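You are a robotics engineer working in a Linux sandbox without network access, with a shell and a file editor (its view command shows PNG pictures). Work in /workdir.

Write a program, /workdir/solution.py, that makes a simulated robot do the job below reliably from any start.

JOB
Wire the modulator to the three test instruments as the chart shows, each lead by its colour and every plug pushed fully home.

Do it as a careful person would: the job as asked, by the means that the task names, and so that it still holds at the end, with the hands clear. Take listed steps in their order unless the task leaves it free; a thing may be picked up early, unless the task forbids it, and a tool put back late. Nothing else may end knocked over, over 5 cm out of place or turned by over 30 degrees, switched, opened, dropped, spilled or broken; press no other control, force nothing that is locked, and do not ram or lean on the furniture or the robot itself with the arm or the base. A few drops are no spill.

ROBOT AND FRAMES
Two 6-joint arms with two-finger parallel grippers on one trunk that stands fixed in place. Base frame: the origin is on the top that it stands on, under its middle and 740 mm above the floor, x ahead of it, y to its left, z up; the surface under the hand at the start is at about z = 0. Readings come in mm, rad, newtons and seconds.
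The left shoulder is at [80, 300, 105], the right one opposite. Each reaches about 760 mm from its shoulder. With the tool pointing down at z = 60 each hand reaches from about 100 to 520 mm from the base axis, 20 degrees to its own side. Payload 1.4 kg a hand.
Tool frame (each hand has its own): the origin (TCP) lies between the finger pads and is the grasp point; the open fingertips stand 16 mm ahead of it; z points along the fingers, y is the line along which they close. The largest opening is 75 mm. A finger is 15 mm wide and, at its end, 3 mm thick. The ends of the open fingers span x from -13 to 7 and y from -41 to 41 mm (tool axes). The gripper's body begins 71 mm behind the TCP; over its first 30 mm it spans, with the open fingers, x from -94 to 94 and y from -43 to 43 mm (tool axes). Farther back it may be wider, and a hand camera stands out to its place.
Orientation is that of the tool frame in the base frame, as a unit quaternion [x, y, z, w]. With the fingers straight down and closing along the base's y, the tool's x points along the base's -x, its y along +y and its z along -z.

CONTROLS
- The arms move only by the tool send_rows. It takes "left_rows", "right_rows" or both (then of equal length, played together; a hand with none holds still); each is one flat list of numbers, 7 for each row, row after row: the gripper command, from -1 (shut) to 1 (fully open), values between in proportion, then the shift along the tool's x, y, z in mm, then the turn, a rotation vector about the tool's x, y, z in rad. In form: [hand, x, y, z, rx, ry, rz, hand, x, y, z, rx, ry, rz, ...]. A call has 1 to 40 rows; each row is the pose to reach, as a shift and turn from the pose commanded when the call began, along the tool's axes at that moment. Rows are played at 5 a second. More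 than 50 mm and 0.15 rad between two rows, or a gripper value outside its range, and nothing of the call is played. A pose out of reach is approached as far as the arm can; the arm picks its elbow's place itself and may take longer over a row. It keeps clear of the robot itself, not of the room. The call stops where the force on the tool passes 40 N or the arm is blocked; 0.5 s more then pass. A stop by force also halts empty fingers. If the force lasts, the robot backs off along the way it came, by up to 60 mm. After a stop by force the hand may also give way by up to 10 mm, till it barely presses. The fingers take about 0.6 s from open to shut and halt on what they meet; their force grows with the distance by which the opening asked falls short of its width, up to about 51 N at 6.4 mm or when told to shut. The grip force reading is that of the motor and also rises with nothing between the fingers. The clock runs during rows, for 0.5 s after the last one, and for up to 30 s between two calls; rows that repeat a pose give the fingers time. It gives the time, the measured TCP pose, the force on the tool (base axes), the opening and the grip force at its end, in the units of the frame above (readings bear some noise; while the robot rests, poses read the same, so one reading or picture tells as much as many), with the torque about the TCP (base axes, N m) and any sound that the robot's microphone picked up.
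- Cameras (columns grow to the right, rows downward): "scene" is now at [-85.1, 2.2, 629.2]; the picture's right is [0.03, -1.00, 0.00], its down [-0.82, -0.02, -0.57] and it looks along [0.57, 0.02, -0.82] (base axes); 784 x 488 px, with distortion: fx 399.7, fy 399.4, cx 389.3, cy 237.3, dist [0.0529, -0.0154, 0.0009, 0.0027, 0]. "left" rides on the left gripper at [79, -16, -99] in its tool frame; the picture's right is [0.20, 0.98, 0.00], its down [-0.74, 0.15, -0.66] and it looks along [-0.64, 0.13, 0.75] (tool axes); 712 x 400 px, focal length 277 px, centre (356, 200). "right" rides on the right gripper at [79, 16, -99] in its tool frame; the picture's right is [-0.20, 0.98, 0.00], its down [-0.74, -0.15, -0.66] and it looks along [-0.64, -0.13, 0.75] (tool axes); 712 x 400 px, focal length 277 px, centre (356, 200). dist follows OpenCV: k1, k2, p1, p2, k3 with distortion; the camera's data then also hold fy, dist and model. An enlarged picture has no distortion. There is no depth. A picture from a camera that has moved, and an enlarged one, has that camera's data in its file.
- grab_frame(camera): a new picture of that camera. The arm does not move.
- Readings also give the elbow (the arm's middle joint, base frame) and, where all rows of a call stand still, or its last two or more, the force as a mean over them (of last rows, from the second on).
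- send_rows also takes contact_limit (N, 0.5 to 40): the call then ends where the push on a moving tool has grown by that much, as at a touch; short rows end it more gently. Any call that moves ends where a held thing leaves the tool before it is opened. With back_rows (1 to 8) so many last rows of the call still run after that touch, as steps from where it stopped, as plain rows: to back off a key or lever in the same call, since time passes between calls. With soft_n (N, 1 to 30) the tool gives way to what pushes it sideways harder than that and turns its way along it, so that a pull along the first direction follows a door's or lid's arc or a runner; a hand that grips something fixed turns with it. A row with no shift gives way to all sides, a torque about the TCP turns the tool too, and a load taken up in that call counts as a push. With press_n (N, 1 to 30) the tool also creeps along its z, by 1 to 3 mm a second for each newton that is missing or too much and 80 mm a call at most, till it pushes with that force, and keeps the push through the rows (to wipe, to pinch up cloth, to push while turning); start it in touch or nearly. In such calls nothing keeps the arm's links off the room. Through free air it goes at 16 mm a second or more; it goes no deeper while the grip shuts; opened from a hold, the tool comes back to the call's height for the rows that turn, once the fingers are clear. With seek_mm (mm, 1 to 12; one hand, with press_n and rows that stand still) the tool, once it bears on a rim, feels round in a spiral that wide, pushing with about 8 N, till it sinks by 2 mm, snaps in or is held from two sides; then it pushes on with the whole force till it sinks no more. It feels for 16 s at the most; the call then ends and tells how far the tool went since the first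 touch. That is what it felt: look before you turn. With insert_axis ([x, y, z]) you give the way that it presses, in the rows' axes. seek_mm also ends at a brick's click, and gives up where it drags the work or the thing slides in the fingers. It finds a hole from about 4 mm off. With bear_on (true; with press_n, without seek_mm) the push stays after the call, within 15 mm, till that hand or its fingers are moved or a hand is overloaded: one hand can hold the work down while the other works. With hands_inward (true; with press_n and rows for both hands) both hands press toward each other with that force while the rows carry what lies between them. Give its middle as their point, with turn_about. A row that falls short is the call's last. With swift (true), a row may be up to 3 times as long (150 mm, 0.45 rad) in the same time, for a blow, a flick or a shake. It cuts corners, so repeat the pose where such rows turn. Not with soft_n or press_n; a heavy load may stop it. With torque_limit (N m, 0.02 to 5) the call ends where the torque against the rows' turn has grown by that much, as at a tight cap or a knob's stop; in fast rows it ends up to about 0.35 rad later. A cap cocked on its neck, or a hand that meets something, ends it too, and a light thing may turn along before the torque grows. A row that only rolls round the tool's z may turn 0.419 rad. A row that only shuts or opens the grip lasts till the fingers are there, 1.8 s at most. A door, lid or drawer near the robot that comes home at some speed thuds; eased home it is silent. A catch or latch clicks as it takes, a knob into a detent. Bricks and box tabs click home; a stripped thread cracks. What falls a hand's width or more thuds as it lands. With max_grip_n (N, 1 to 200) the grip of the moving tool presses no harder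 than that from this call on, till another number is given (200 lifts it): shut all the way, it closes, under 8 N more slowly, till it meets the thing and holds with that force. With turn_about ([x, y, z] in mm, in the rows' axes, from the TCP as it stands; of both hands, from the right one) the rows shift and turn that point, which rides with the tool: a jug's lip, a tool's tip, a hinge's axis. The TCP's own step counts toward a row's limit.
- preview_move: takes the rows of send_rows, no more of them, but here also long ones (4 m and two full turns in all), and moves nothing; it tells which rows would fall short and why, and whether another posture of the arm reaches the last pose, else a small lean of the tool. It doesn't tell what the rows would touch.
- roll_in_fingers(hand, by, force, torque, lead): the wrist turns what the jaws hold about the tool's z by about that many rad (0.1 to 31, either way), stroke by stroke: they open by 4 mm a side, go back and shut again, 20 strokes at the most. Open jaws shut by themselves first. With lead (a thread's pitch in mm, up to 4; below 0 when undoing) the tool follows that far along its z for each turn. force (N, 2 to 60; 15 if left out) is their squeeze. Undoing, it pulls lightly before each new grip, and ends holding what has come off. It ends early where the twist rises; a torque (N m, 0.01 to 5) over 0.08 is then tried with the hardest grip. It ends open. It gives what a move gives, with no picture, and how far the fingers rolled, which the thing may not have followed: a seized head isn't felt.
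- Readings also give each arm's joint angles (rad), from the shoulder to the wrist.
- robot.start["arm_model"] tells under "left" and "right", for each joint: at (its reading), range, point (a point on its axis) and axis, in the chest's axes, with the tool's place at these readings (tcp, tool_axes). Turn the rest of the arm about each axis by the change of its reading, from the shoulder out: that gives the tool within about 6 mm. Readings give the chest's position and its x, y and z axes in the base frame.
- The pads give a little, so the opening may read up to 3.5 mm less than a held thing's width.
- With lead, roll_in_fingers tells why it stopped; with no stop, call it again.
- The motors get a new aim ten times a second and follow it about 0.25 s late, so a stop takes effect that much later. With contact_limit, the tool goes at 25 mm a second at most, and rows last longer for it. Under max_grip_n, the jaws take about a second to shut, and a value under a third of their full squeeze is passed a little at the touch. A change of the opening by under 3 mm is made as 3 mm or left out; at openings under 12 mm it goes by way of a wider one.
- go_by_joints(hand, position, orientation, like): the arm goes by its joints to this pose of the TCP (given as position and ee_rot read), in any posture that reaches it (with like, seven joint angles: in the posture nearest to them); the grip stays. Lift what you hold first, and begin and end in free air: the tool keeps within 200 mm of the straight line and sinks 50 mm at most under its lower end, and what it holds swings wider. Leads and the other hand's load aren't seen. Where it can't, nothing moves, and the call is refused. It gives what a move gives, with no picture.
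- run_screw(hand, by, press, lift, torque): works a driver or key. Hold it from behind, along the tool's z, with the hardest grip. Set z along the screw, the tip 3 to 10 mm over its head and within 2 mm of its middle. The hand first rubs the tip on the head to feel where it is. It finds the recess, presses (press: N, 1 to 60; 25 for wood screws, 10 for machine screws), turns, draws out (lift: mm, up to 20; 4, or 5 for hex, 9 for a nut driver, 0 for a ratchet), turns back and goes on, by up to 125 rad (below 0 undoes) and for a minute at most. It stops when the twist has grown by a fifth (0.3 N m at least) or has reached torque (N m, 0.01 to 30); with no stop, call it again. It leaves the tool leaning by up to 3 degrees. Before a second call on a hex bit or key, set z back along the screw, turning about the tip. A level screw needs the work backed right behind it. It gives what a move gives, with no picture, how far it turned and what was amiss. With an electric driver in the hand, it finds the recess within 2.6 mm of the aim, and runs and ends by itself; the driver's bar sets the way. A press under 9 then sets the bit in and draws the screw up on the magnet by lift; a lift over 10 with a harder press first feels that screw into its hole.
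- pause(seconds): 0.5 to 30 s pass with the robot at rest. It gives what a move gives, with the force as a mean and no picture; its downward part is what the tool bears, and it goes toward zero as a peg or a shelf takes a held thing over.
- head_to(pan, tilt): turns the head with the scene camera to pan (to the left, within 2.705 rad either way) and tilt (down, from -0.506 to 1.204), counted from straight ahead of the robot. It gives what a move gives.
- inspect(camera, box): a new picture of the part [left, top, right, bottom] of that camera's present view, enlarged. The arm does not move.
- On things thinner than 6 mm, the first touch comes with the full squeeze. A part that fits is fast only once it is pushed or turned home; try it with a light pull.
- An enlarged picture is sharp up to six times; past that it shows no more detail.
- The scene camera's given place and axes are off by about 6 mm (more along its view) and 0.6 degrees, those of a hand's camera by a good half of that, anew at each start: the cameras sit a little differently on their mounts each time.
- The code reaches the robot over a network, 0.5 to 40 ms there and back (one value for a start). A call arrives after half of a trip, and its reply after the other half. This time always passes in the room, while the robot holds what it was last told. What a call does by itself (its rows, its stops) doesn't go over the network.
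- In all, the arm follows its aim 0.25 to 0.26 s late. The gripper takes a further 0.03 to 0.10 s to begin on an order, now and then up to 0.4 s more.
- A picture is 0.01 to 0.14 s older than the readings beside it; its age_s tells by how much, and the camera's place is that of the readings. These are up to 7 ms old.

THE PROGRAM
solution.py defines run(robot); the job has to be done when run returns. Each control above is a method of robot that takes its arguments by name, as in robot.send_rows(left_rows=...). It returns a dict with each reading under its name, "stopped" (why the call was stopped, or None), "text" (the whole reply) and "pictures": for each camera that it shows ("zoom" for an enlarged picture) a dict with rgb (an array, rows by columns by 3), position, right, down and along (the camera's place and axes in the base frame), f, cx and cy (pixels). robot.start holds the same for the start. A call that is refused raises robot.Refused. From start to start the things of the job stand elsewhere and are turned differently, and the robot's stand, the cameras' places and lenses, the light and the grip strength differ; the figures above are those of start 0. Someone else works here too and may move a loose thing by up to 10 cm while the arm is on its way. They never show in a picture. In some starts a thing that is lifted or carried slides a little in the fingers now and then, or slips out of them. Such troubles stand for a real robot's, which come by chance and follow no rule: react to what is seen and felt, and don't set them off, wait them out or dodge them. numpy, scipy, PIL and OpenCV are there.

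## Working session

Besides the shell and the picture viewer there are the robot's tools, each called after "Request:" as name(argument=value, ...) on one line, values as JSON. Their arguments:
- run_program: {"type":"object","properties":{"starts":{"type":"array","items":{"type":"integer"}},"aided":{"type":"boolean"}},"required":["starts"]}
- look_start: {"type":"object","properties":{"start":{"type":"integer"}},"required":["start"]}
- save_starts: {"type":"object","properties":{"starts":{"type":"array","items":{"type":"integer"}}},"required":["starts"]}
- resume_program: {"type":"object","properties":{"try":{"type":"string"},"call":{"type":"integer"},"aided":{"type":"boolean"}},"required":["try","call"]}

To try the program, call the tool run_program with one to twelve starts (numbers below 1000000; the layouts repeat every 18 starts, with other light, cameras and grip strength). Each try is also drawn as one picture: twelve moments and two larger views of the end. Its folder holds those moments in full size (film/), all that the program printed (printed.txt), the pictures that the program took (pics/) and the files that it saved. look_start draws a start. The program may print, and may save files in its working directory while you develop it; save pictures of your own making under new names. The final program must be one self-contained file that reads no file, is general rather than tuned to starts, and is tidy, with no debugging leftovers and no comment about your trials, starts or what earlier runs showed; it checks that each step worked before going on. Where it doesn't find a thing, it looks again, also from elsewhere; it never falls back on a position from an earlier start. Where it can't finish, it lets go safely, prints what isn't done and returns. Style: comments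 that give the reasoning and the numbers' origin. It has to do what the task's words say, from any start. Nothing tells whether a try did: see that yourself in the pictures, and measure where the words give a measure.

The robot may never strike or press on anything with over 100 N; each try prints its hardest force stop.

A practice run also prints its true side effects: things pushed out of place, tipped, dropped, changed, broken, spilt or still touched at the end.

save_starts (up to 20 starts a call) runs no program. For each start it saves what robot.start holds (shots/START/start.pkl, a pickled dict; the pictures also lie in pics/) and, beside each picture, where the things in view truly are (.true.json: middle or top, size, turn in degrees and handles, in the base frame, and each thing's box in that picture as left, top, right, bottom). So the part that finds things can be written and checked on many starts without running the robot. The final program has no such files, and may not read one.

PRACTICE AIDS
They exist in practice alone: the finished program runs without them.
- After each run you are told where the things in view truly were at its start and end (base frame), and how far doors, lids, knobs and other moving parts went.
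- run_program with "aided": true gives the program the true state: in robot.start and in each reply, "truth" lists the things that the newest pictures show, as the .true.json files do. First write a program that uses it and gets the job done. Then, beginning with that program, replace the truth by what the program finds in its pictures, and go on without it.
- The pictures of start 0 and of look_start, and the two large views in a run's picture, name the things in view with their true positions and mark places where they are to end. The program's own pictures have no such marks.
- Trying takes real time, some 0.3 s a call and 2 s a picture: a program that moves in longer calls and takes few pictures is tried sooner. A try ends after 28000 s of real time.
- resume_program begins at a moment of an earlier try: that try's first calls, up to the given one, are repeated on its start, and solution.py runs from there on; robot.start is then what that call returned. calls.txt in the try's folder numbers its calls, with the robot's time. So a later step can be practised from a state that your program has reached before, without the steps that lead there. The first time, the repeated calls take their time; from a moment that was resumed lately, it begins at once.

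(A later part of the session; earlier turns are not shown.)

View /workdir/pics/m.png

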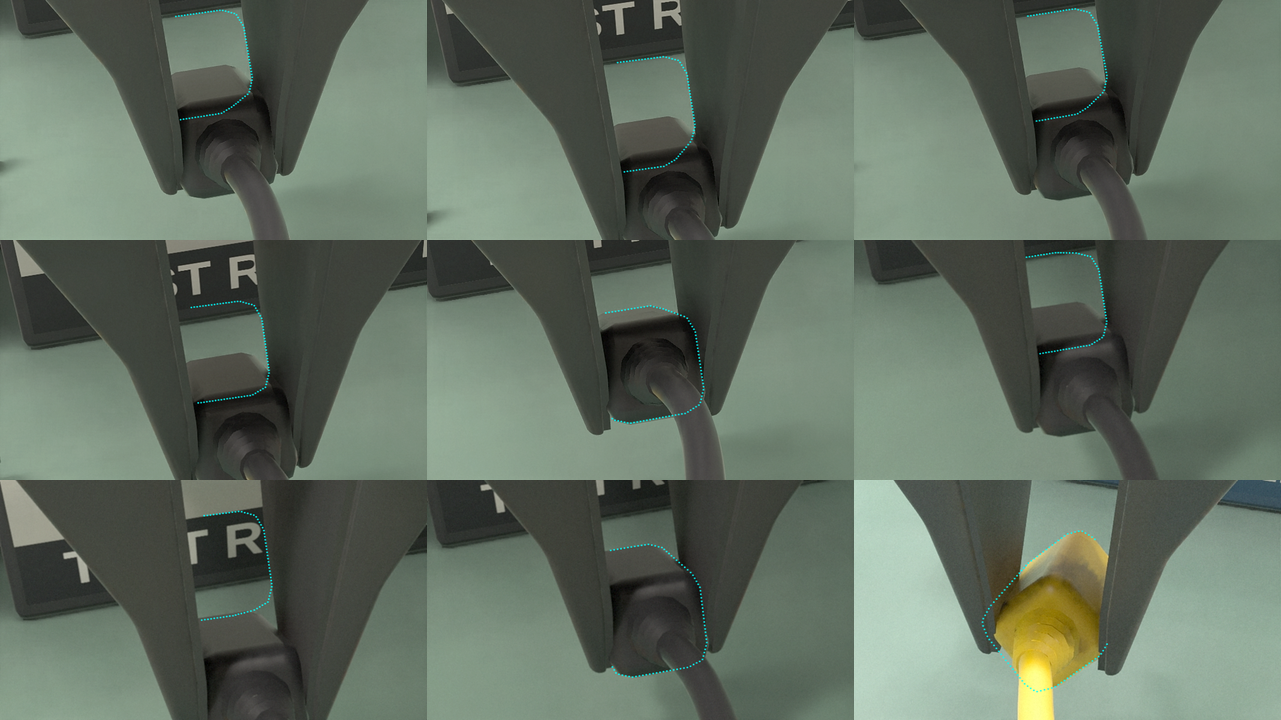

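View /workdir/pics/m1.png

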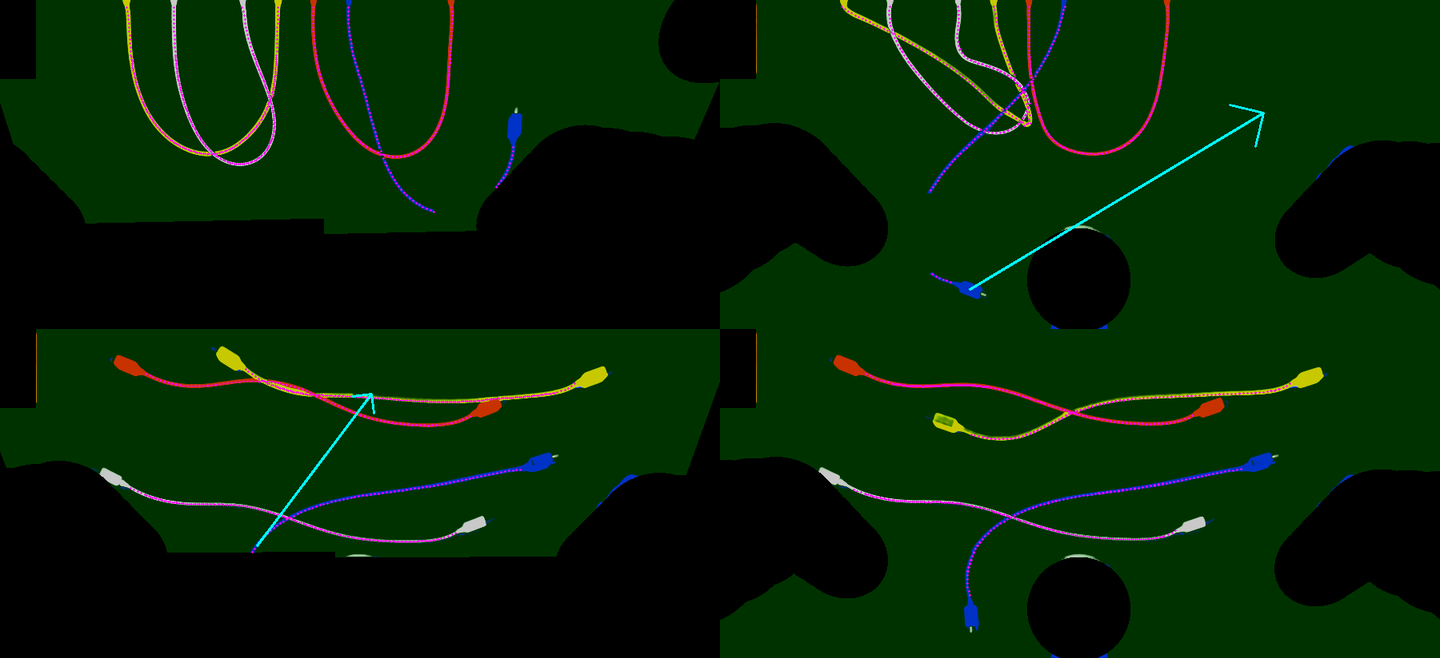

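```bash
cd /workdir; wc -l src/*.py; cat src/a_base.py src/b_row.py
```

```text
  208 src/a_base.py
   95 src/b_row.py
   61 src/c_plug.py
  243 src/d_arm.py
   95 src/e_insert.py
  202 src/e_survey.py
  516 src/f_job.py
   37 src/x_common.py
   55 src/x_dev.py
   27 src/x_devtools.py
   52 src/x_exp1.py
   25 src/x_exp2.py
   13 src/x_exp3.py
   22 src/x_exp4.py
   57 src/x_exp5.py
   13 src/x_exp6.py
   10 src/z_run.py
 1731 total
from collections import namedtuple
from itertools import islice, product

import cv2
import numpy as np
from scipy.ndimage import gaussian_filter1d, map_coordinates, median_filter
from scipy.spatial.transform import Rotation

# ---------------------------------------------------------------- poses (4 x 4, mm)

def turn(rotvec):
    return cv2.Rodrigues(np.asarray(rotvec, float))[0]


def rotvec(R):
    return Rotation.from_matrix(R).as_rotvec()


def pose(p=(0, 0, 0), R=np.eye(3)):
    T = np.eye(4)
    T[:3, :3], T[:3, 3] = R, p
    return T


def flat_pose(x, y, z, yaw=0.0):
    return pose((x, y, z), turn((0, 0, yaw)))


def inv(T):
    return pose(-T[:3, :3].T @ T[:3, 3], T[:3, :3].T)


def apply(T, P):
    return np.asarray(P, float) @ T[:3, :3].T + T[:3, 3]


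def shifted(T, d):
    return pose(d) @ T


def heading(T):
    return np.arctan2(T[1, 0], T[0, 0])


def gap(A, B):
    """Distance and angle between two poses."""
    return np.linalg.norm(A[:3, 3] - B[:3, 3]), np.linalg.norm(rotvec(A[:3, :3].T @ B[:3, :3]))


def between(A, B, s):
    w = rotvec(A[:3, :3].T @ B[:3, :3])
    return pose(A[:3, 3] + s * (B[:3, 3] - A[:3, 3]), A[:3, :3] @ turn(s * w))


def unit(v):
    return v / (np.linalg.norm(v, axis=-1, keepdims=True) + 1e-12)


def grid(*ranges):
    return np.array(list(product(*ranges)), float)


def leaning(lean):
    """Tool axes with the fingers leaning forward (+x) by this angle from straight down."""
    return turn((0, -lean, 0)) @ np.diag([-1.0, 1.0, -1.0])


# ---------------------------------------------------------------- pictures

class View:
    """A picture with its lens. T is the camera's pose in the base frame, as far as it is known."""

    def __init__(self, picture):
        self.rgb = np.asarray(picture["rgb"], np.float32)
        self.size = np.array(self.rgb.shape[1::-1])
        self.f = np.array([picture["f"], picture.get("fy", picture["f"])], float)
        self.centre = np.array([picture["cx"], picture["cy"]], float)
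        self.dist = picture.get("dist")
        axes = np.stack([picture["right"], picture["down"], picture["along"]], 1)
        self.T = pose(picture["position"], Rotation.from_matrix(axes).as_matrix())

    def pixels(self, Q):
        """Pixels of points in the camera's frame; those behind the camera land far outside."""
        xy = np.clip(Q[..., :2] / np.maximum(Q[..., 2:], 1e-3), -3, 3)
        if self.dist is not None:
            k1, k2, p1, p2, k3 = self.dist
            x, y = xy[..., 0], xy[..., 1]
            r = np.minimum(x * x + y * y, 3.0)
            s = 1 + r * (k1 + r * (k2 + r * k3))
            xy = np.stack([x * s + 2 * p1 * x * y + p2 * (r + 2 * x * x),
                           y * s + p1 * (r + 2 * y * y) + 2 * p2 * x * y], -1)
        return xy * self.f + self.centre

    def project(self, P):
        return self.pixels(apply(inv(self.T), P))

    def inside(self, uv, margin=0):
        return ((uv > margin) & (uv < self.size - margin)).all(-1)

    def box_round(self, uv):
        """The smallest part of the picture, of its own shape, that holds these pixels; sharp to six times."""
        low, high = np.clip(uv.min(0), 0, self.size), np.clip(uv.max(0), 0, self.size)
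        half = max(((high - low) / self.size).max(), 1 / 6) * self.size / 2
        middle = np.clip((low + high) / 2, half, self.size - half)
        return [int(round(v)) for v in (*(middle - half), *(middle + half))]

    def sample(self, image, P):
        """The image at a grid of points in the base frame."""
        uv = (self.project(P) - 0.5).astype(np.float32)
        return cv2.remap(image, uv[..., 0], uv[..., 1], cv2.INTER_LINEAR)


def blur(image, sigma):
    return cv2.GaussianBlur(np.asarray(image, np.float32), (0, 0), sigma)


def edge_frame(view, C, outline):
    """Pixels and picture normals of an outline (points, tangents, bright sides) at pose C in the camera."""
    P, tangent, bright = outline
    uv = view.pixels(apply(C, P))
    d = view.pixels(apply(C, P + 0.1 * tangent)) - uv
    n = unit(np.stack([-d[:, 1], d[:, 0]], 1))
    return uv, n * np.sign(((view.pixels(apply(C, P + 0.1 * bright)) - uv) * n).sum(1))[:, None]


def edge_strength(image, uv, n, s):
    """How steeply the image changes at distances s along each normal.

    In an image of one channel only a rise counts. In a colour image any change does, and neighbouring
    profiles are averaged against the grain.
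    """
    along = np.arange(-3, 4, 1.5) if image.ndim == 3 else np.zeros(1)
    at = uv[:, None, None] + s[:, None, None] * n[:, None, None] + along[:, None] * n[:, None, None, ::-1] * (-1, 1) - 0.5
    profiles = [map_coordinates(channel, [at[..., 1], at[..., 0]], order=1, cval=np.nan).mean(2)
                for channel in np.atleast_3d(image).transpose(2, 0, 1)]
    slopes = gaussian_filter1d(profiles, 1.5, axis=2, order=1) / (s[1] - s[0])
    return np.sqrt((slopes ** 2).mean(0)) if image.ndim == 3 else slopes[0]


def find_edges(image, uv, n, reach, floor):
    """Along each normal, the clearest edge within reach, to a fraction of a pixel."""
    s = np.arange(-reach - 1, reach + 1.01, 0.25)
    slope = edge_strength(image, uv, n, s)
    seen = np.isfinite(slope).all(1)
    slope = np.nan_to_num(slope)
    k = np.argmax(slope[:, 4:-4], 1) + 4
    a, b, c = (slope[np.arange(len(k)), k + i] for i in (-1, 0, 1))
    offset = s[k] + 0.125 * (a - c) / np.minimum(a - 2 * b + c, -1e-9)
    return seen & (b > floor) & (b >= a) & (b >= c), uv + n * offset[:, None], seen


def fit_outline(view, image, outline_at, C, prior, sigma, reaches, floor, pivot=(0, 0, 0)):
    """Move a thing's pose in the camera, C, until its outline lies on the picture's edges.

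    prior is the pose expected and sigma its spread (three turns about pivot, three shifts, in the
    thing's axes). Returns the pose, and for each outline point whether it lies on an edge and
    whether it is in the picture.
    """
    base = prior @ pose(pivot)
    D = inv(base) @ C @ pose(pivot)
    x = np.r_[rotvec(D[:3, :3]), D[:3, 3]]
    weight = 1 / np.asarray(sigma, float)

    def at(x):
        return base @ pose(x[3:], turn(x[:3])) @ inv(pose(pivot))

    for reach in reaches:
        outline = outline_at(at(x))
        uv, n = edge_frame(view, at(x), outline)
        found, edge, seen = find_edges(image, uv, n, reach, floor)

        def misfit(x):
            return ((view.pixels(apply(at(x), outline[0])) - edge) * n).sum(1)

        for _ in range(4):
            r = misfit(x)
            J = np.stack([(misfit(x + d) - r) / 1e-4 for d in 1e-4 * np.eye(6)], 1)
            # Cauchy weights; neighbouring points err together, so each counts as good to half the reach.
            w = found / (1 + (4 * r / reach) ** 2) / (reach / 2) ** 2
            x = x - np.linalg.solve(J.T @ (J * w[:, None]) + np.diag(weight ** 2),
                                    J.T @ (w * r) + weight ** 2 * x)
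    return at(x), found & (np.abs(misfit(x)) < 0.4 * reaches[-1]), seen


def best_shifts(view, image, outline_at, guesses, reach):
    """For each guessed pose in the camera, the turn of the camera that best lays the outline on edges."""
    soft = blur(image, 1.3)
    g = (cv2.Sobel(soft, cv2.CV_32F, 1, 0) + 1j * cv2.Sobel(soft, cv2.CV_32F, 0, 1)) / 8
    # Squaring a direction as a complex number makes a rise and a fall count alike.
    power = 2 if image.ndim == 3 else 1
    g = (g ** 2).mean(2) / ((np.abs(g) ** 2).mean(2) + 0.012 ** 2) if power == 2 else g / (np.abs(g) + 0.02)
    g = np.pad([g.real, g.imag], ((0, 0), (2 * reach, 2 * reach), (2 * reach, 2 * reach))).astype(np.float32)
    results = []
    for C in guesses:
        uv, n = edge_frame(view, C, outline_at(C))
        keep = view.inside(uv, 1 - reach)
        votes = np.zeros((2 * reach + 1,) * 2, np.float32)
        for (u, v), d in zip(uv[keep].astype(int) + reach, (n[keep] @ (1, 1j)) ** power):
            window = g[:, v:v + 2 * reach + 1, u:u + 2 * reach + 1]
            votes += float(d.real) * window[0] + float(d.imag) * window[1]
        v, u = np.array(np.unravel_index(votes.argmax(), votes.shape)) - reach
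        results.append((votes.max(), pose(R=turn((-v / view.f[1], u / view.f[0], 0))) @ C))
    return [C for _, C in sorted(results, key=lambda r: -r[0])]


def brightness(view):
    """Logarithmic, so that an edge is as steep in shade as in light."""
    return np.log(blur(view.rgb[..., 1], 0.6) + 10)


# ---------------------------------------------------------------- the instruments

# The four fronts lie in one plane. Row frame: origin on the mat under the middle of that plane,
# x into the instruments, y to the left. The sizes were measured from pictures of the fronts.
SOCKET_Y = np.array([261, 205, 124, 82, 40, -2, -74, -124, -205, -261], float)
SOCKET_Z = 40.0
RING_RADIUS = 9.17
# Light front plates (1) and the receiver's dark display (-1): left, right, bottom, top.
PLATES = [(291, 171, 21, 77, 1), (-48, -150, 21, 77, 1), (-174, -292, 21, 93, 1), (-188, -278, 70, 88, -1)]
MODULATOR_BAND = (141, -19, 21)
# Each case: left, right, height (the modulator's with the part on its top).
CASES = [(294, 168, 82), (150, -28, 68), (-44, -154, 82), (-170, -296, 98)]
CASE_DEPTH = 110
# What else the hands keep out of: near, far, right, left, height. Another job's tray, part holder and
# charger stand to the left of the instruments, and a wall ends the bench on the right.
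BESIDE = [(-108, 0, 384, 505, 30), (-215, -125, 435, 525, 55), (-300, 300, 550, 900, 300), (-600, 600, -900, -540, 900)]


def row_outline():
    points = []
    for y in SOCKET_Y:
        for a in np.linspace(0, 2 * np.pi, 24, endpoint=False):
            points.append((y + RING_RADIUS * np.cos(a), SOCKET_Z + RING_RADIUS * np.sin(a), np.cos(a), np.sin(a)))
    for left, right, bottom, top, light in PLATES:
        for y in np.linspace(left - 5, right + 5, 24):
            points += [(y, bottom, 0, light), (y, top, 0, -light)]
        for z in np.arange(bottom + 4, top - 3, 4.5):
            points += [(left, z, -light, 0), (right, z, light, 0)]
    points += [(y, MODULATOR_BAND[2], 0, 1) for y in np.linspace(*MODULATOR_BAND[:2], 24)]
    points = np.array(points)
    P, bright = np.insert(points[:, :2], 0, 0, 1), np.insert(points[:, 2:], 0, 0, 1)
    return P, np.cross(bright, (1, 0, 0)), bright


ROW_OUTLINE = row_outline()


def fit_row(view, guesses, prior, sigma, pivot, reach):
    """The row's pose in the camera, and how many of its outline points bear that out."""
    image = brightness(view)
    fits = [fit_outline(view, image, lambda _: ROW_OUTLINE, C, C if prior is None else prior, sigma,
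                        (6, 4, 3, 2, 1.5, 1.5), 0.03, pivot)
            for C in best_shifts(view, image, lambda _: ROW_OUTLINE, guesses, reach)[:3]]
    C, good, _ = max(fits, key=lambda fit: fit[1].sum())
    return C, good


def locate_row(view):
    """The row's pose in the base frame from a whole scene picture, or None."""
    guesses = [inv(view.T) @ flat_pose(x, y, 0, yaw) for x in range(250, 560, 60)
               for y in range(-240, 241, 80) for yaw in np.radians(np.arange(-10, 11, 2.5))]
    C, good = fit_row(view, guesses, None, (0.015, 0.015, 0.05, 10, 10, 10), (0, 0, SOCKET_Z), 20)
    if good.mean() < 0.55:
        return None
    # One picture tells distance poorly, so the row is slid along the line of sight until it stands on the mat.
    T = view.T @ C
    eye, middle = view.T[:3, 3], apply(T, (0, 0, SOCKET_Z))
    middle = eye + (middle - eye) * (SOCKET_Z - eye[2]) / (middle[2] - eye[2])
    along = T[:3, 1] - (middle - eye) * T[2, 1] / (middle[2] - eye[2])
    return flat_pose(middle[0], middle[1], 0, np.arctan2(-along[0], along[1]))


# ---------------------------------------------------------------- the fingers

FINGER_REAR, FINGER_END = 6.85, 16.0      # tool x of the edge that faces the camera, tool z of the tips


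def finger_thickness(z):
    return 2.36 + 0.18 * (FINGER_END - z)


def finger_outline(width):
    """Outline of both fingertips as the hand's camera sees it (tool frame; measured from pictures)."""
    rows = []
    for side in (1, -1):
        for d in np.linspace(2, 18, 12):
            rows.append([(FINGER_REAR, side * (width / 2 + finger_thickness(FINGER_END - d)), FINGER_END - d), (0, side * 0.18, -1), (0, side, 0)])
        for d in np.linspace(3, 24, 12):
            rows.append([(-6.6 - 0.77 * d, side * width / 2, FINGER_END - d), (-0.77, 0, -1), (0, -side, 0)])
        for y in (0.8, 1.2, 1.6, 2.0):
            rows.append([(FINGER_REAR, side * (width / 2 + y), FINGER_END), (0, 1, 0), (0, 0, 1)])
    return tuple(np.array(rows, float).transpose(1, 0, 2))


def fit_mount(view, mount, width):
    """The camera's pose in the tool frame from the open fingertips, whose distance gives the depth."""
    image = np.log(blur(view.rgb.max(2), 0.7) + 10)
    outline = finger_outline(width)
    guesses = [pose((0, 0, dz)) @ inv(mount) for dz in range(-16, 17, 2)]
    fits = [fit_outline(view, image, lambda _: outline, C, inv(mount), (1e-4,) * 3 + (8,) * 3, (5, 3, 2, 1.5), 0.02)
            for C in best_shifts(view, image, lambda _: outline, guesses, 50)[:3]]
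    C, good, _ = max(fits, key=lambda fit: fit[1].sum())
    return inv(C), good.mean()
```

```bash
cd /workdir; cat src/c_plug.py src/d_arm.py
```

```text
# ---------------------------------------------------------------- the plugs

# Plug frame: origin in the middle of the body's front face, x along the pin, z up. All four kinds have
# the same body, a box with faceted round edges, and differ in the pin (sizes measured from pictures).
BODY_LENGTH, BODY_HALF, BODY_ROUNDING = 28.0, 7.0, 3.0
PIN_LENGTH = {"yellow": 14.0, "white": 14.0, "red": 9.0, "black": 9.0}
MIDDLE = pose((-BODY_LENGTH / 2, 0, 0))


def body_vertices():
    facets = unit(np.array(list(product((0, 1), repeat=3))[1:], float))
    corner = np.array([BODY_LENGTH / 2, BODY_HALF, BODY_HALF]) + BODY_ROUNDING * (facets - 1)
    return apply(MIDDLE, np.concatenate([corner * signs for signs in product((1, -1), repeat=3)]))


BODY = body_vertices()


def plug_outline(C, count=120):
    """Evenly spread points on the body's silhouette at pose C in the camera."""
    Q = apply(C, BODY)
    xy = (1000 * Q[:, :2] / Q[:, 2:]).astype(np.float32)
    hull = cv2.convexHull(xy, returnPoints=False)[:, 0]
    hull = np.r_[hull, hull[0]]
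    marks = np.r_[0, np.cumsum(np.linalg.norm(np.diff(xy[hull], axis=0), axis=1))]
    s = (np.arange(count) + 0.5) / count * marks[-1]
    k = np.searchsorted(marks, s) - 1
    a, b = BODY[hull[k]], BODY[hull[k + 1]]
    P = a + (b - a) * ((s - marks[k]) / (marks[k + 1] - marks[k]))[:, None]
    return P, unit(b - a), unit(MIDDLE[:3, 3] - P)


def held_outline(C, mount):
    """The part of a held plug's silhouette that the finger on the camera's side does not hide."""
    outline = plug_outline(C)
    P = apply(mount @ C, outline[0])
    x, y, z = (P + np.arange(2.0, 50)[:, None, None] * unit(mount[:3, 3] - P)).transpose(2, 0, 1)
    into_finger = y * np.sign(mount[1, 3]) - BODY_HALF + 0.5
    hidden = (into_finger > 0) & (into_finger < finger_thickness(z)) & (x < FINGER_REAR + 1) & (z < FINGER_END + 1)
    return tuple(part[~hidden.any(0)] for part in outline)


def about_middle(P, shift=(0, 0, 0), angles=(0, 0, 0)):
    return P @ MIDDLE @ pose(shift, Rotation.from_euler("xyz", angles).as_matrix()) @ inv(MIDDLE)


def laid_flat(P):
    return flat_pose(*(P @ MIDDLE)[:3, 3], heading(P)) @ inv(MIDDLE)


def fit_plug(view, guesses, prior, sigma, reach, outline_at=plug_outline):
    """Possible poses of the plug in the camera, best first, each with the share of its outline that lies on edges.

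    The glossy sides mirror the mat, so the silhouette is told by its sharpness and not by its colour.
    """
    image = np.log(blur(view.rgb, 0.7) + 10)
    fits = [fit_outline(view, image, outline_at, C, prior, sigma, (7, 5, 3, 2, 2), 0.012, MIDDLE[:3, 3])
            for C in best_shifts(view, image, outline_at, guesses, reach)[:8]]
    return sorted(((C, good.mean()) for C, good, _ in fits), key=lambda fit: -fit[1])


# ---------------------------------------------------------------- the arms

JOINTS = [0, 1, 3, 4, 5, 6]     # the readings list seven joints, of which the third never moves
JOINT_STIFFNESS = np.array([260, 220, 220, 15.6, 13.6, 10])     # N m/rad, from pressing on a fixed thing
FULL_OPENING = 75.0
TRAVEL_HEIGHT = 130.0           # of the TCP: the tallest case, the fingertips ahead of it and a margin


class Setback(Exception):
    """A step did not work; the hand withdraws and the job is planned afresh."""


class Chain:
    """An arm's kinematics, from the robot's own description."""

    def __init__(self, model, chest):
        self.at = np.array(model["at"])[JOINTS]
        self.low, self.high = np.array(model["range"])[JOINTS].T
        self.points = apply(chest, np.array(model["point"])[JOINTS])
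        self.axes = unit(np.array(model["axis"])[JOINTS]) @ chest[:3, :3].T
        self.tool = chest @ pose(model["tcp"], Rotation.from_matrix(np.array(model["tool_axes"]).T).as_matrix())

    def forward(self, q):
        """The tool's pose, and each joint's place and axis."""
        R, t, points, axes = np.eye(3), np.zeros(3), [], []
        for axis, point, angle in zip(self.axes, self.points, q - self.at):
            points.append(R @ point + t)
            axes.append(R @ axis)
            r = turn(axis * angle)
            R, t = R @ r, t + R @ (point - r @ point)
        return pose(t, R) @ self.tool, np.array(points), np.array(axes)

    def solve(self, T, q=None):
        """Joint angles for a pose, or None where it is out of reach."""
        q = self.at if q is None else q
        for _ in range(40):
            now, points, axes = self.forward(q)
            error = np.r_[(T[:3, 3] - now[:3, 3]) / 200, cv2.Rodrigues(T[:3, :3] @ now[:3, :3].T)[0].ravel()]
            if np.abs(error).max() < 1e-3:
                return q
            J = np.r_[np.cross(axes, now[:3, 3] - points).T / 200, axes.T]
            step = J.T @ np.linalg.solve(J @ J.T + 1e-3 * np.eye(6), error)
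            q = np.clip(q + step / max(1, np.abs(step).max() / 0.3), self.low, self.high)
        return None

    def slack(self, q):
        """How far the joints are from their stops."""
        return -1.0 if q is None else min((q - self.low).min(), (self.high - q).min())

    def wound_up(self, q, force, point):
        """The angles to command so that the soft joints stay at q and press with this force at this point."""
        _, points, axes = self.forward(q)
        return q + np.cross(axes, point - points) @ force / 1000 / JOINT_STIFFNESS


def hand_points(opening):
    """Points on the fingers (measured from pictures), the gripper's body (as given) and the wrist; tool frame."""
    plate = [(x, z) for z in np.arange(FINGER_END, -55, -8)
             for x in np.linspace(FINGER_REAR, np.interp(z, (-50, -31, 16), (-94, -53, -7)), 6)]
    fingers = [(x, side * (opening / 2 + finger_thickness(z)), z) for x, z in plate for side in (1, -1)]
    return np.r_[fingers, grid(np.linspace(-94, 94, 9), (-43, 0, 43), (-71, -101)), grid((-90, 5), (-50, 50), (-170, -280))]


class Hand:
    """One arm with its camera. Poses given to it and told by it are true ones, unless called read."""

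    def __init__(self, robot, name, readings):
        self.robot, self.name, self.readings = robot, name, readings
        self.side = 1 if name == "left" else -1
        self.other = None
        start = robot.start
        chest = pose(start["chest position"], Rotation.from_matrix(np.array(start["chest axes"]).T).as_matrix())
        self.chain = Chain(start["arm_model"][name], chest)
        self.lens = View(start["pictures"][name])
        self.mount = inv(self.read()) @ self.lens.T
        self.command = self.read()
        self.opening = FULL_OPENING
        self.limits = {}                    # for send_rows
        self.snaps = 0
        self.sightings = []
        self.offsets = np.zeros(9)          # six joints' zero errors and a shift of the whole arm
        self.rest = np.zeros(3), np.eye(4)  # where it was last sighted, and what the offsets left unexplained there

    # ------------------------------------------------------------ where it is

    def reading(self, key):
        return np.array(self.readings[f"{self.name}_{key}"], float)

    def read(self):
        return pose(self.reading("position"), Rotation.from_quat(self.reading("ee_rot")).as_matrix())

    def joints(self):
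        return self.reading("joint angles")[JOINTS]

    def error(self, q):
        """The true tool pose in the frame of the read one, at these read angles."""
        read = self.chain.forward(q)[0]
        true = shifted(self.chain.forward(q + self.offsets[:6])[0], self.offsets[6:])
        place, rest = self.rest
        return inv(read) @ true @ between(np.eye(4), rest, np.exp(-np.sum((read[:3, 3] - place) ** 2) / 150 ** 2))

    def tool(self):
        return self.read() @ self.error(self.joints())

    def as_read(self, T):
        """What the readings will say when the tool is truly at T."""
        q = self.chain.solve(T)
        return T @ inv(self.error(self.joints() if q is None else q - self.offsets[:6]))

    def sighted(self, true):
        """Learn from a true pose that the camera found: joint errors for everywhere, the rest for near here."""
        q, here = self.joints(), self.chain.forward(self.joints())[0][:3, 3]
        self.rest = here, np.eye(4)
        if all(np.linalg.norm(here - place) > 30 for place, _, _ in self.sightings[-1:]):
            now, (_, points, axes) = self.tool(), self.chain.forward(q + self.offsets[:6])
            # Least squares, with sightings good to 2 mm and 0.01 rad and errors of some 0.02 rad and 8 mm.
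            A = np.block([[np.cross(axes, now[:3, 3] - points).T / 2, np.eye(3) / 2], [axes.T / 0.01, np.zeros((3, 3))]])
            miss = np.r_[(true[:3, 3] - now[:3, 3]) / 2, rotvec(true[:3, :3] @ now[:3, :3].T) / 0.01]
            self.sightings.append((here, A.T @ A, A.T @ (miss + A @ self.offsets)))
            _, normal, right = (sum(part) for part in zip(*self.sightings))
            self.offsets = np.linalg.solve(normal + np.diag([0.02 ** -2] * 6 + [8 ** -2] * 3), right)
        self.rest = here, inv(self.tool()) @ true

    def spheres(self, camera):
        """Middles and radii of balls that cover the arm, with or without its camera."""
        T, points = self.tool(), hand_points(self.opening)[:162:3]
        base, shoulder, elbow, wrist = self.chain.forward(self.joints() + self.offsets[:6])[1][:4] + self.offsets[6:]
        line = [base * (1, 1, 0), shoulder, elbow, wrist, apply(T, (-40, 0, -100))]
        return ([(p, 52) for a, b in zip(line, line[1:]) for p in np.linspace(a, b, 6)]
                + [(p, 10 if z > -20 else 22) for p, z in zip(apply(T, points), points[:, 2])]
                + [(p, 36) for p in apply(T, np.linspace((0, 0, -110), self.mount[:3, 3] + (10, 0, -10), 4))] * camera)

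    # ------------------------------------------------------------ moving

    def rows(self, poses):
        steps = [inv(self.command) @ T for T in poses]
        grip = 2 * self.opening / FULL_OPENING - 1
        return {f"{self.name}_rows": [float(v) for D in steps for v in (grip, *D[:3, 3], *rotvec(D[:3, :3]))]}

    def send(self, poses):
        """Play read poses as rows."""
        for first in range(0, len(poses), 40):
            part = poses[first:first + 40]
            try:
                reply = self.robot.send_rows(**self.rows(part), **self.limits)
            except self.robot.Refused as refusal:
                raise Setback(f"move refused: {refusal}")
            self.readings.update(reply)
            self.snaps += "snap" in reply["text"]
            self.command = part[-1]
            # A row that falls short ends the call too, but is told in the text alone.
            if reply["stopped"] or "out of reach" in reply["text"]:
                # The robot then commands the measured pose, after a stop that of both hands.
                self.readings.update(self.robot.pause(seconds=0.5))
                for hand in (self, self.other) if reply["stopped"] else (self,):
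                    hand.command = hand.read()
                raise Setback(reply["stopped"] or "out of reach")

    def follow(self, poses, step=30.0):
        """Go through read poses in straight lines, easing in and out."""
        poses = [self.command] + list(poses)
        lengths = [max(d / step, a / min(0.004 * step, 0.13), 1e-6) for d, a in map(gap, poses, poses[1:])]
        marks = np.r_[0, np.cumsum(lengths)]
        count = int(np.ceil(marks[-1] + min(1.5, marks[-1] / 2)))
        speed = np.minimum(1, (0.5 + np.minimum(np.arange(count), np.arange(count)[::-1])) / 1.5)
        rows = []
        for s in np.cumsum(speed) / speed.sum() * marks[-1]:
            k = min(np.searchsorted(marks, s, "right"), len(lengths)) - 1
            rows.append(between(poses[k], poses[k + 1], (s - marks[k]) / lengths[k]))
        self.send(rows + [poses[-1]])

    def go(self, *poses, step=30.0):
        self.follow([self.as_read(T) for T in poses], step)

    def route(self, start, goal, height=TRAVEL_HEIGHT):
        """Up to this height, across, and down. Across goes by the joints, so that it stays in reach."""
        ends = []
        for T in (start, goal):
            raised = (shifted(T, (0, 0, up)) for up in np.linspace(max(0, height - T[2, 3]), 0, 5))
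            ends.append(next((q for q in map(self.chain.solve, raised) if q is not None), self.joints()))
        across = [self.chain.forward(q)[0] for q in np.linspace(*ends, 13)]
        floors = np.linspace(min(across[0][2, 3], height), min(across[-1][2, 3], height), 13)
        return [shifted(T, (0, 0, max(0, floor - T[2, 3]))) for T, floor in zip(across, floors)] + [goal]

    def travel(self, goal, height=TRAVEL_HEIGHT, step=40.0):
        goal = self.as_read(goal)
        for _ in range(2):
            self.follow(self.route(self.command, goal, height), step)
            distance, angle = gap(self.read(), goal)
            if distance < 22 and angle < 0.1:
                return
            # That is more than sag explains, so the robot's command is not the one reckoned here.
            self.command = self.read()
        raise Setback("the arm does not get to its place")

    def reaches(self, *poses):
        """Whether the arm can travel to the first pose and go on to the others without meeting the robot."""
        poses = [self.as_read(T) for T in poses]
        try:
            reply = self.robot.preview_move(**self.rows(self.route(self.command, poses[0]) + poses[1:]))
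        except self.robot.Refused:
            return False
        return "short" not in reply["text"]

    def nudge(self, T, gain=1.0, extra=np.eye(4)):
        """Add what is missing to the command, so that sag and friction are made up for."""
        now = self.tool()
        self.follow([self.command @ inv(now) @ between(now, T, gain) @ extra], step=15)

    def touch_down(self, T):
        """Lower the fingers over T until they rest on the mat: the soft arm then no longer follows."""
        behind, force = 0.0, self.reading("contact_force")[2]
        for _ in range(8):
            z = self.tool()[2, 3]
            self.nudge(pose((*T[:2, 3], z - 3), T[:3, :3]))
            behind = max(0.0, behind + 2.5 - (z - self.tool()[2, 3]))
            if behind > 3.5 or self.reading("contact_force")[2] > force + 12:
                return

    def wind_up(self, force, point):
        """The change of command that presses with this much more force at a point."""
        q = self.joints()
        return inv(self.chain.forward(q)[0]) @ self.chain.forward(self.chain.wound_up(q, force, point))[0]

    def grip(self, opening):
        self.opening = opening
        self.send([self.command] * (3 if opening else 4))

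    def look(self, at=None, radius=30.0):
        """A picture; with at, one enlarged to this radius round that point."""
        camera = self.tool() @ self.mount
        if at is None:
            picture = self.robot.grab_frame(camera=self.name)["pictures"][self.name]
        else:
            Q = apply(inv(camera), at)
            half = radius * self.lens.f[0] / max(Q[2], 30)
            box = self.lens.box_round(self.lens.pixels(Q) + [[-half], [half]])
            picture = self.robot.inspect(camera=self.name, box=box)["pictures"]["zoom"]
        view = View(picture)
        view.T = camera
        return view
```

```bash
cd /workdir; cat src/e_insert.py src/e_survey.py
```

```text
# ---------------------------------------------------------------- one plug into one socket

MAX_PUSH = 31.0     # N: the firmest plugs need 30, and one more step stays under the robot's stop at 40
FORCE_STEP = 4.0


class Insertion:
    """One try. S is the socket's pose, held the plug's in the tool frame, and sight finds the tool's true pose."""

    def __init__(self, hand, S, held, pin, sight):
        self.hand, self.S, self.pin, self.sight = hand, S, pin, sight
        self.tip = held @ pose((pin, 0, 0))
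        self.sag = np.eye(4)

    def place(self):
        """The pin's tip in the socket's frame."""
        return (inv(self.S) @ self.hand.tool() @ self.tip)[:3, 3]

    def aim(self, depth, y=0.0, z=0.0):
        return self.S @ pose((depth, y, z)) @ inv(self.tip)

    def steer(self, depth, gain):
        self.hand.nudge(self.aim(depth), gain)
        self.sight(self.hand)
        return self.place()

    def enter(self):
        """Bring the pin to the hole and on until it bears, steering by the camera."""
        self.hand.go(self.aim(-30), self.aim(-16), step=20)
        self.sight(self.hand)
        for depth in (-9, -6, -5, -5, -5):
            now = self.steer(depth, 0.85)
            if depth > -7 and np.hypot(*now[1:]) < 0.8:
                break
        self.sag = inv(self.hand.tool()) @ self.hand.command
        # The arm is so soft that a command 5 mm beyond a touch presses with only 2 or 3 N.
        behind, retreats = 0.0, 0
        for _ in range(22):
            # The joints slip in jerks. The hole's mouth centres a pin to 0.5 mm; one that bears farther out is on the rim.
            if now[0] < 2 and retreats < 5 and np.hypot(*now[1:]) > (0.9 if behind > 2 else 1.8):
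                now, behind, retreats = self.steer(min(now[0], -3) - behind, 0.85), 0.0, retreats + 1
            elif behind > 4.5:
                break
            else:
                before, now = now, self.steer(now[0] + 4, 0.75)
                behind = max(0.0, behind + 3 - (now[0] - before[0]))

    def push(self):
        """Push straight, harder step by step; returns whether the plug snapped home."""
        hand, along = self.hand, self.S[:3, 0]
        snaps, line = hand.snaps, self.place()
        before = line[0]
        for _ in range(14):
            now = self.place()
            # A pin beside the hole skids over the front; one that has gone on is held by the hole.
            skids = np.hypot(*(now - line)[1:]) > (4.5 if now[0] - line[0] < 4 else 9)
            if hand.snaps > snaps or skids or -hand.reading("contact_force") @ along > MAX_PUSH:
                break
            try:
                hand.nudge(self.aim(2 * now[0] - before, *line[1:]), 0.7, hand.wind_up(FORCE_STEP * along, self.S[:3, 3]))
            except Setback:
                break
            before = now[0]
        return hand.snaps > snaps

    def relax(self, depth):
        """Take the strain out of the arm, which would otherwise jump when the fingers open."""
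        self.hand.follow([self.aim(depth) @ self.sag], step=12)

    def comes_away(self):
        """Try the plug with a light pull."""
        start = self.place()[0]
        for _ in range(3):
            self.hand.nudge(self.aim(start - 4), 0.7, self.hand.wind_up(-0.75 * FORCE_STEP * self.S[:3, 0], self.S[:3, 3]))
            if self.place()[0] < start - 6:
                return True
        return False

    def run(self):
        """Whether the plug is home. If it is not, the pin is clear of the front again."""
        self.enter()
        for _ in range(3):
            if self.push():
                break
            depth = np.clip(self.place()[0] - 4, 0, self.pin)   # the hand gives by about 4 mm under the push
            self.relax(depth)
            if self.comes_away():
                self.relax(-18)
                return False
            # No snap, yet the socket holds it: it is pushed again, and what three full pushes don't move is home.
            self.relax(depth)
        self.relax(self.pin)
        return True


# ---------------------------------------------------------------- colours and the chart

COLOURS = tuple(PIN_LENGTH)


def ramp(value, low, high):
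    return np.clip((value - low) / (high - low), 0, 1)


def colour_shares(difference):
    """How much each pixel is of each lead's colour, from its log RGB less that of the green mat.

    Against the mat, (green, red less green, blue less green) measures about (0.5, 0.35, -1) on yellow,
    (0.55, 0.2, 0.1) on white, (-0.6, 1.1, 0) on red and (-0.6, 0.2, 0.1) on black. Shade changes the first alone;
    glare takes up to half off the others.
    """
    red, green, blue = np.moveaxis(difference, -1, 0)
    yellow = ramp(green - blue, 0.17, 0.4)
    reddish = ramp(red - green, 0.38, 0.62) * (1 - yellow)
    neutral = ramp(red + blue - 2 * green, 0.05, 0.15) * (1 - yellow - reddish)
    # A black plug's flanks mirror the mat, but are darker than any shadow on it.
    black = np.maximum(neutral * ramp(-green, 0.12, 0.35), ramp(-difference.max(-1), 0.5, 0.8))
    return {"yellow": yellow, "white": neutral * ramp(green, 0.05, 0.25), "red": reddish, "black": black}


def against_mat(view):
    """A close picture's log RGB less the mat's, which makes up the greenest third of it."""
    image = np.log(blur(view.rgb, 1.5) + 10)
    pixels = image[::6, ::6].reshape(-1, 3)
    greenness = pixels[:, 1] - pixels[:, [0, 2]].max(1)
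    return image - np.median(pixels[greenness >= np.quantile(greenness, 0.67)], 0)


def pixels_at(image, uv):
    return np.stack([map_coordinates(channel, uv.T[::-1] - 0.5, order=1, mode="nearest") for channel in image.transpose(2, 0, 1)], -1)


def has_colour(view, C, colour):
    """Whether a plug at pose C in a hand's camera is of this colour; it may lie in the hand's shadow."""
    inside = pixels_at(against_mat(view), view.pixels(apply(C, grid(range(-26, -1, 4), (-4, 0, 4), (-4, 0, 4)))))
    return max(colour_shares(inside + shade)[colour].mean() for shade in (0, 0.4)) > 0.35


def chart_plane(y, z):
    """Points of the row frame on the card that leans behind the instruments; a rough plane will do."""
    return np.stack([200 + 0.4 * (z - 133), y, z], -1)


def read_chart(view, row):
    """Each colour's two sockets, or None. The chart draws the ten sockets as grey discs, in their true order."""
    y, z = np.meshgrid(np.arange(300, -300, -0.5), np.arange(260, 60, -0.5))
    image = np.log(blur(view.sample(view.rgb, apply(row, chart_plane(y, z))), 1.0) + 10)
    grey = image.mean(2)
    # A disc is 13 mm wide and evenly grey, with lighter paper all round but for a line below it.
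    core = cv2.getStructuringElement(cv2.MORPH_ELLIPSE, (15, 15))
    lightest, darkest = cv2.dilate(grey, core), cv2.erode(grey, core)
    around = np.min([np.roll(grey, (round(19 * np.sin(a)), round(19 * np.cos(a))), (0, 1))
                     for a in np.radians(range(-30, 211, 20))], 0)
    score = blur(around - 2 * lightest + darkest, 1.5)
    v, u = np.nonzero((score == cv2.dilate(score, np.ones((21, 21)))) & (score > 0.04))
    lines = [np.abs(v - v0 - slope * (u - u0)) < 6 for u0, v0 in zip(u, v) for slope in np.arange(-0.1, 0.1, 0.005)]
    on_line = max(lines, key=np.sum, default=[])
    if np.sum(on_line) != len(SOCKET_Y):
        return None
    wiring = {colour: () for colour in COLOURS}
    for k, (u0, v0) in enumerate(sorted(zip(u[on_line], v[on_line]))):
        across = image[v0 + 18:v0 + 26, u0 - 18:u0 + 19].mean(0)
        across = across - (across[0] + across[-1]) / 2
        red, green, blue = across[16:21].mean(0)
        # The white line is hardly lighter than the paper, but it has a dark border as all lines do.
        if np.ptp(across[:, 1]) > 0.15:
            wiring["yellow" if green - blue > 0.4 else "red" if red - green > 0.4 else "black" if green < -0.6 else "white"] += (k,)
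    return wiring if all(len(sockets) == 2 for sockets in wiring.values()) else None


# ---------------------------------------------------------------- the mat from above

AREA = np.array([(-420, -470), (-8, 430)])    # row frame: from the arms' bases to the fronts, and past both ends
# Places in a plug's frame by which it is known.
IN_BODY = grid(np.arange(-25, -2, 4.4), (0,), (-3, 3))
ON_RELIEF = grid((-32, -35, -38), (0,), (0,))
ON_CORD = grid((-42, -46, -50), (0,), (-2,))
ON_PIN = grid((5, 7, 9), (0,), (0,))
AHEAD = np.r_[grid((16, 20, 24), (-3, 3), (0,)), grid((3, 6), (-7, 7), (0,))]
FLANK = np.r_[grid(np.arange(-26, 0, 5), (10,), (0,)), grid((-38, -42), (8,), (0,))]
CORD_LENGTH = 400.0     # between the plugs' sleeves
STEP = 5.0


def on_mat(places, z):
    """Points from places written as x + iy."""
    return np.stack([places.real, places.imag, np.full(places.shape, z)], -1)


class Survey:
    """The mat at the plugs' height, 1 mm to a pixel, from pictures that were all taken from one place."""

    def __init__(self, row, views, spheres):
        """spheres: middles and radii that cover the robot, which hides what lies behind it."""
        self.row, self.eye = row, apply(inv(row), views[0].T[:3, 3])
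        x, y = np.meshgrid(*map(np.arange, *AREA), indexing="ij")
        P = apply(row, np.stack([x, y, np.full(x.shape, BODY_HALF)], -1))
        rgb, self.seen = np.zeros(P.shape, np.float32), np.zeros(x.shape, bool)
        for view in views:
            inside = view.inside(view.project(P), 2)
            rgb[inside] = view.sample(view.rgb, P)[inside]
            self.seen |= inside
        for x0, x1, y0, y1, _ in BESIDE:
            self.seen &= ~((x > x0) & (x < x1) & (y > y0) & (y < y1))
        rays = unit(P - views[0].T[:3, 3])
        for middle, radius in spheres:
            towards = middle - views[0].T[:3, 3]
            self.seen &= rays @ towards < np.sqrt(max(towards @ towards - radius ** 2, 0))
        image = np.log(blur(rgb, 0.8) + 10)
        image[~self.seen] = np.median(image[self.seen], 0) if self.seen.any() else 0
        # Light and shade vary over the mat, so each place is compared with the green round it.
        rough = image - cv2.resize(median_filter(image[8::16, 8::16], (11, 11, 1)), image.shape[1::-1])
        green = self.seen & (np.ptp(rough, axis=2) < 0.09)
        weight = cv2.erode(green.astype(np.float32), np.ones((7, 7))) * np.exp(3 * np.minimum(rough[..., 1], 0))
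        mat = (blur(image * weight[..., None], 14) + 1e-3 * (image - rough)) / (blur(weight, 14)[..., None] + 1e-3)
        self.shares = {colour: share * self.seen for colour, share in colour_shares(image - mat).items()}
        # The rim of red on green looks black, and so do the steel plates under the arms.
        plates = (np.abs(P[..., 0] - 60) < 50) & (np.abs(np.abs(P[..., 1]) - 300) < 115)
        self.shares["black"] *= ~plates * (1 - ramp(cv2.dilate(self.shares["red"], np.ones((5, 5))), 0, 0.5))
        self.grey = cv2.dilate(self.shares["white"] + self.shares["black"], np.ones((3, 3)))
        self.room = cv2.distanceTransform((self.seen & (sum(self.shares.values()) < 0.5)).astype(np.uint8), cv2.DIST_L2, 3)

    def apparent(self, Q):
        """Where points of the row frame appear from the camera."""
        return self.eye[:2] + (Q[..., :2] - self.eye[:2]) * (self.eye[2] - BODY_HALF) / (self.eye[2] - Q[..., 2:])

    def at(self, image, Q):
        return map_coordinates(image, np.moveaxis(self.apparent(Q) - AREA[0], -1, 0), order=1, output=float)

    def under(self, image, P, points):
        return self.at(image, apply(inv(self.row) @ P, points))

    def likeness(self, share, middles, yaw):
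        """How well a plug with this heading fits at each of these middles: about 1 for a clear one."""
        def mean(points, image=share):
            return self.at(image, middles[:, None] + apply(flat_pose(0, 0, 0, yaw) @ inv(MIDDLE), points)).mean(1)

        # Seen aslant, the body also covers some mat on either side of it.
        slant = (middles[0] - self.eye)[:2] @ (-np.sin(yaw), np.cos(yaw)) / self.eye[2]
        flank = FLANK + (0, 5 * abs(slant), 0)
        body = np.min([mean(IN_BODY + (0, y, 0)) for y in (-4.5, 0, 4.5)], 0)
        cord = np.max([mean(ON_CORD + (0, y, 0)) for y in (-4, -2, 0, 2, 4)], 0)
        return (body - 0.7 * np.maximum(mean(flank), mean(flank * (1, -1, 1))) - 0.4 * mean(AHEAD)
                + 0.3 * (mean(ON_RELIEF) - 1) + 0.2 * (cord - 1) + 0.2 * (mean(ON_PIN, self.grey) - 1))

    def plugs(self, colour):
        """How clear each of this colour's plugs is and its pose, the clearest first."""
        share = self.shares[colour]
        thick = blur(share, 4)      # a cord reaches 0.5 in this, a body over 0.8; larger things stay full in a wider blur
        peaks = np.argwhere((thick == cv2.dilate(thick, np.ones((11, 11)))) & (thick > 0.55) & (blur(share, 9) < 0.95))
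        found = []
        for peak in peaks:
            middles = grid(*(v + np.arange(-6, 7, 2) for v in peak + AREA[0]), (BODY_HALF,))
            yaws = np.radians(np.arange(0, 360, 7.5))
            scores = np.array([self.likeness(share, middles, yaw) for yaw in yaws])
            # Poses that fit nearly as well as the best are averaged.
            weights = np.maximum(scores - scores.max() + 0.1, 0)
            middle = np.average(middles, 0, weights.sum(0))
            yaw = np.angle(weights.sum(1) @ np.exp(1j * yaws))
            found.append((scores.max(), self.row @ flat_pose(*middle, yaw) @ inv(MIDDLE)))
        plugs = []
        for score, P in sorted(found, key=lambda f: -f[0]):
            if score > 0.2 and all(gap(P @ MIDDLE, Q @ MIDDLE)[0] > 14 for _, Q in plugs):
                plugs.append((score, P))
        return plugs

    def crowding(self, colour, P, x):
        """The share that other leads take up of the place for fingers at x along this plug."""
        others = sum(share for other, share in self.shares.items() if other != colour)
        return self.under(others, P, grid(x + np.arange(-12, 13, 2), range(-16, 17, 2), (0,))).mean()

    def on_top(self, colour, P, Q):
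        """Whether the lead between two plugs is seen in one piece, with no other lying over it."""
        _, pieces = cv2.connectedComponents((blur(self.shares[colour], 1.0) > 0.3).astype(np.uint8))
        a, b = (np.median(self.under(pieces, T, IN_BODY)) for T in (P, Q))
        return a == b

    def cord_at(self, colour, k):
        """How plainly a cord of this colour comes out of socket k; where that is hidden, it is taken to."""
        points = grid((-46, -50, -54), SOCKET_Y[k] + np.arange(-8, 9), (SOCKET_Z - 2,))
        return self.at(self.shares[colour] + ~self.seen, points).reshape(3, -1).max(1).mean()

    def trace(self, colour, P):
        """Follow the cord from a plug at P, under other cords too: places (row frame, x + iy) STEP apart."""
        share = blur(self.shares[colour], 1.2)
        start, behind = self.apparent(apply(inv(self.row) @ P, [(-40, 0, 0), (-41, 0, 0)])) @ (1, 1j)
        places, way, blind = [start], behind - start, 0
        bends = np.radians(np.arange(-40, 41, 4))
        while len(places) < CORD_LENGTH / STEP and blind < 6:
            ways = way / abs(way) * np.exp(1j * bends)
            ahead = self.at(share, on_mat(places[-1] + ways[:, None] * np.arange(3, 16, 1.5), BODY_HALF))
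            way = ways[np.argmax(ahead.mean(1) - 0.15 * bends ** 2)]
            places.append(places[-1] + STEP * way)
            blind = blind + 1 if self.at(share, on_mat(np.array(places[-1:]), BODY_HALF)) < 0.3 else 0
        return np.array(places[:len(places) - blind])
```

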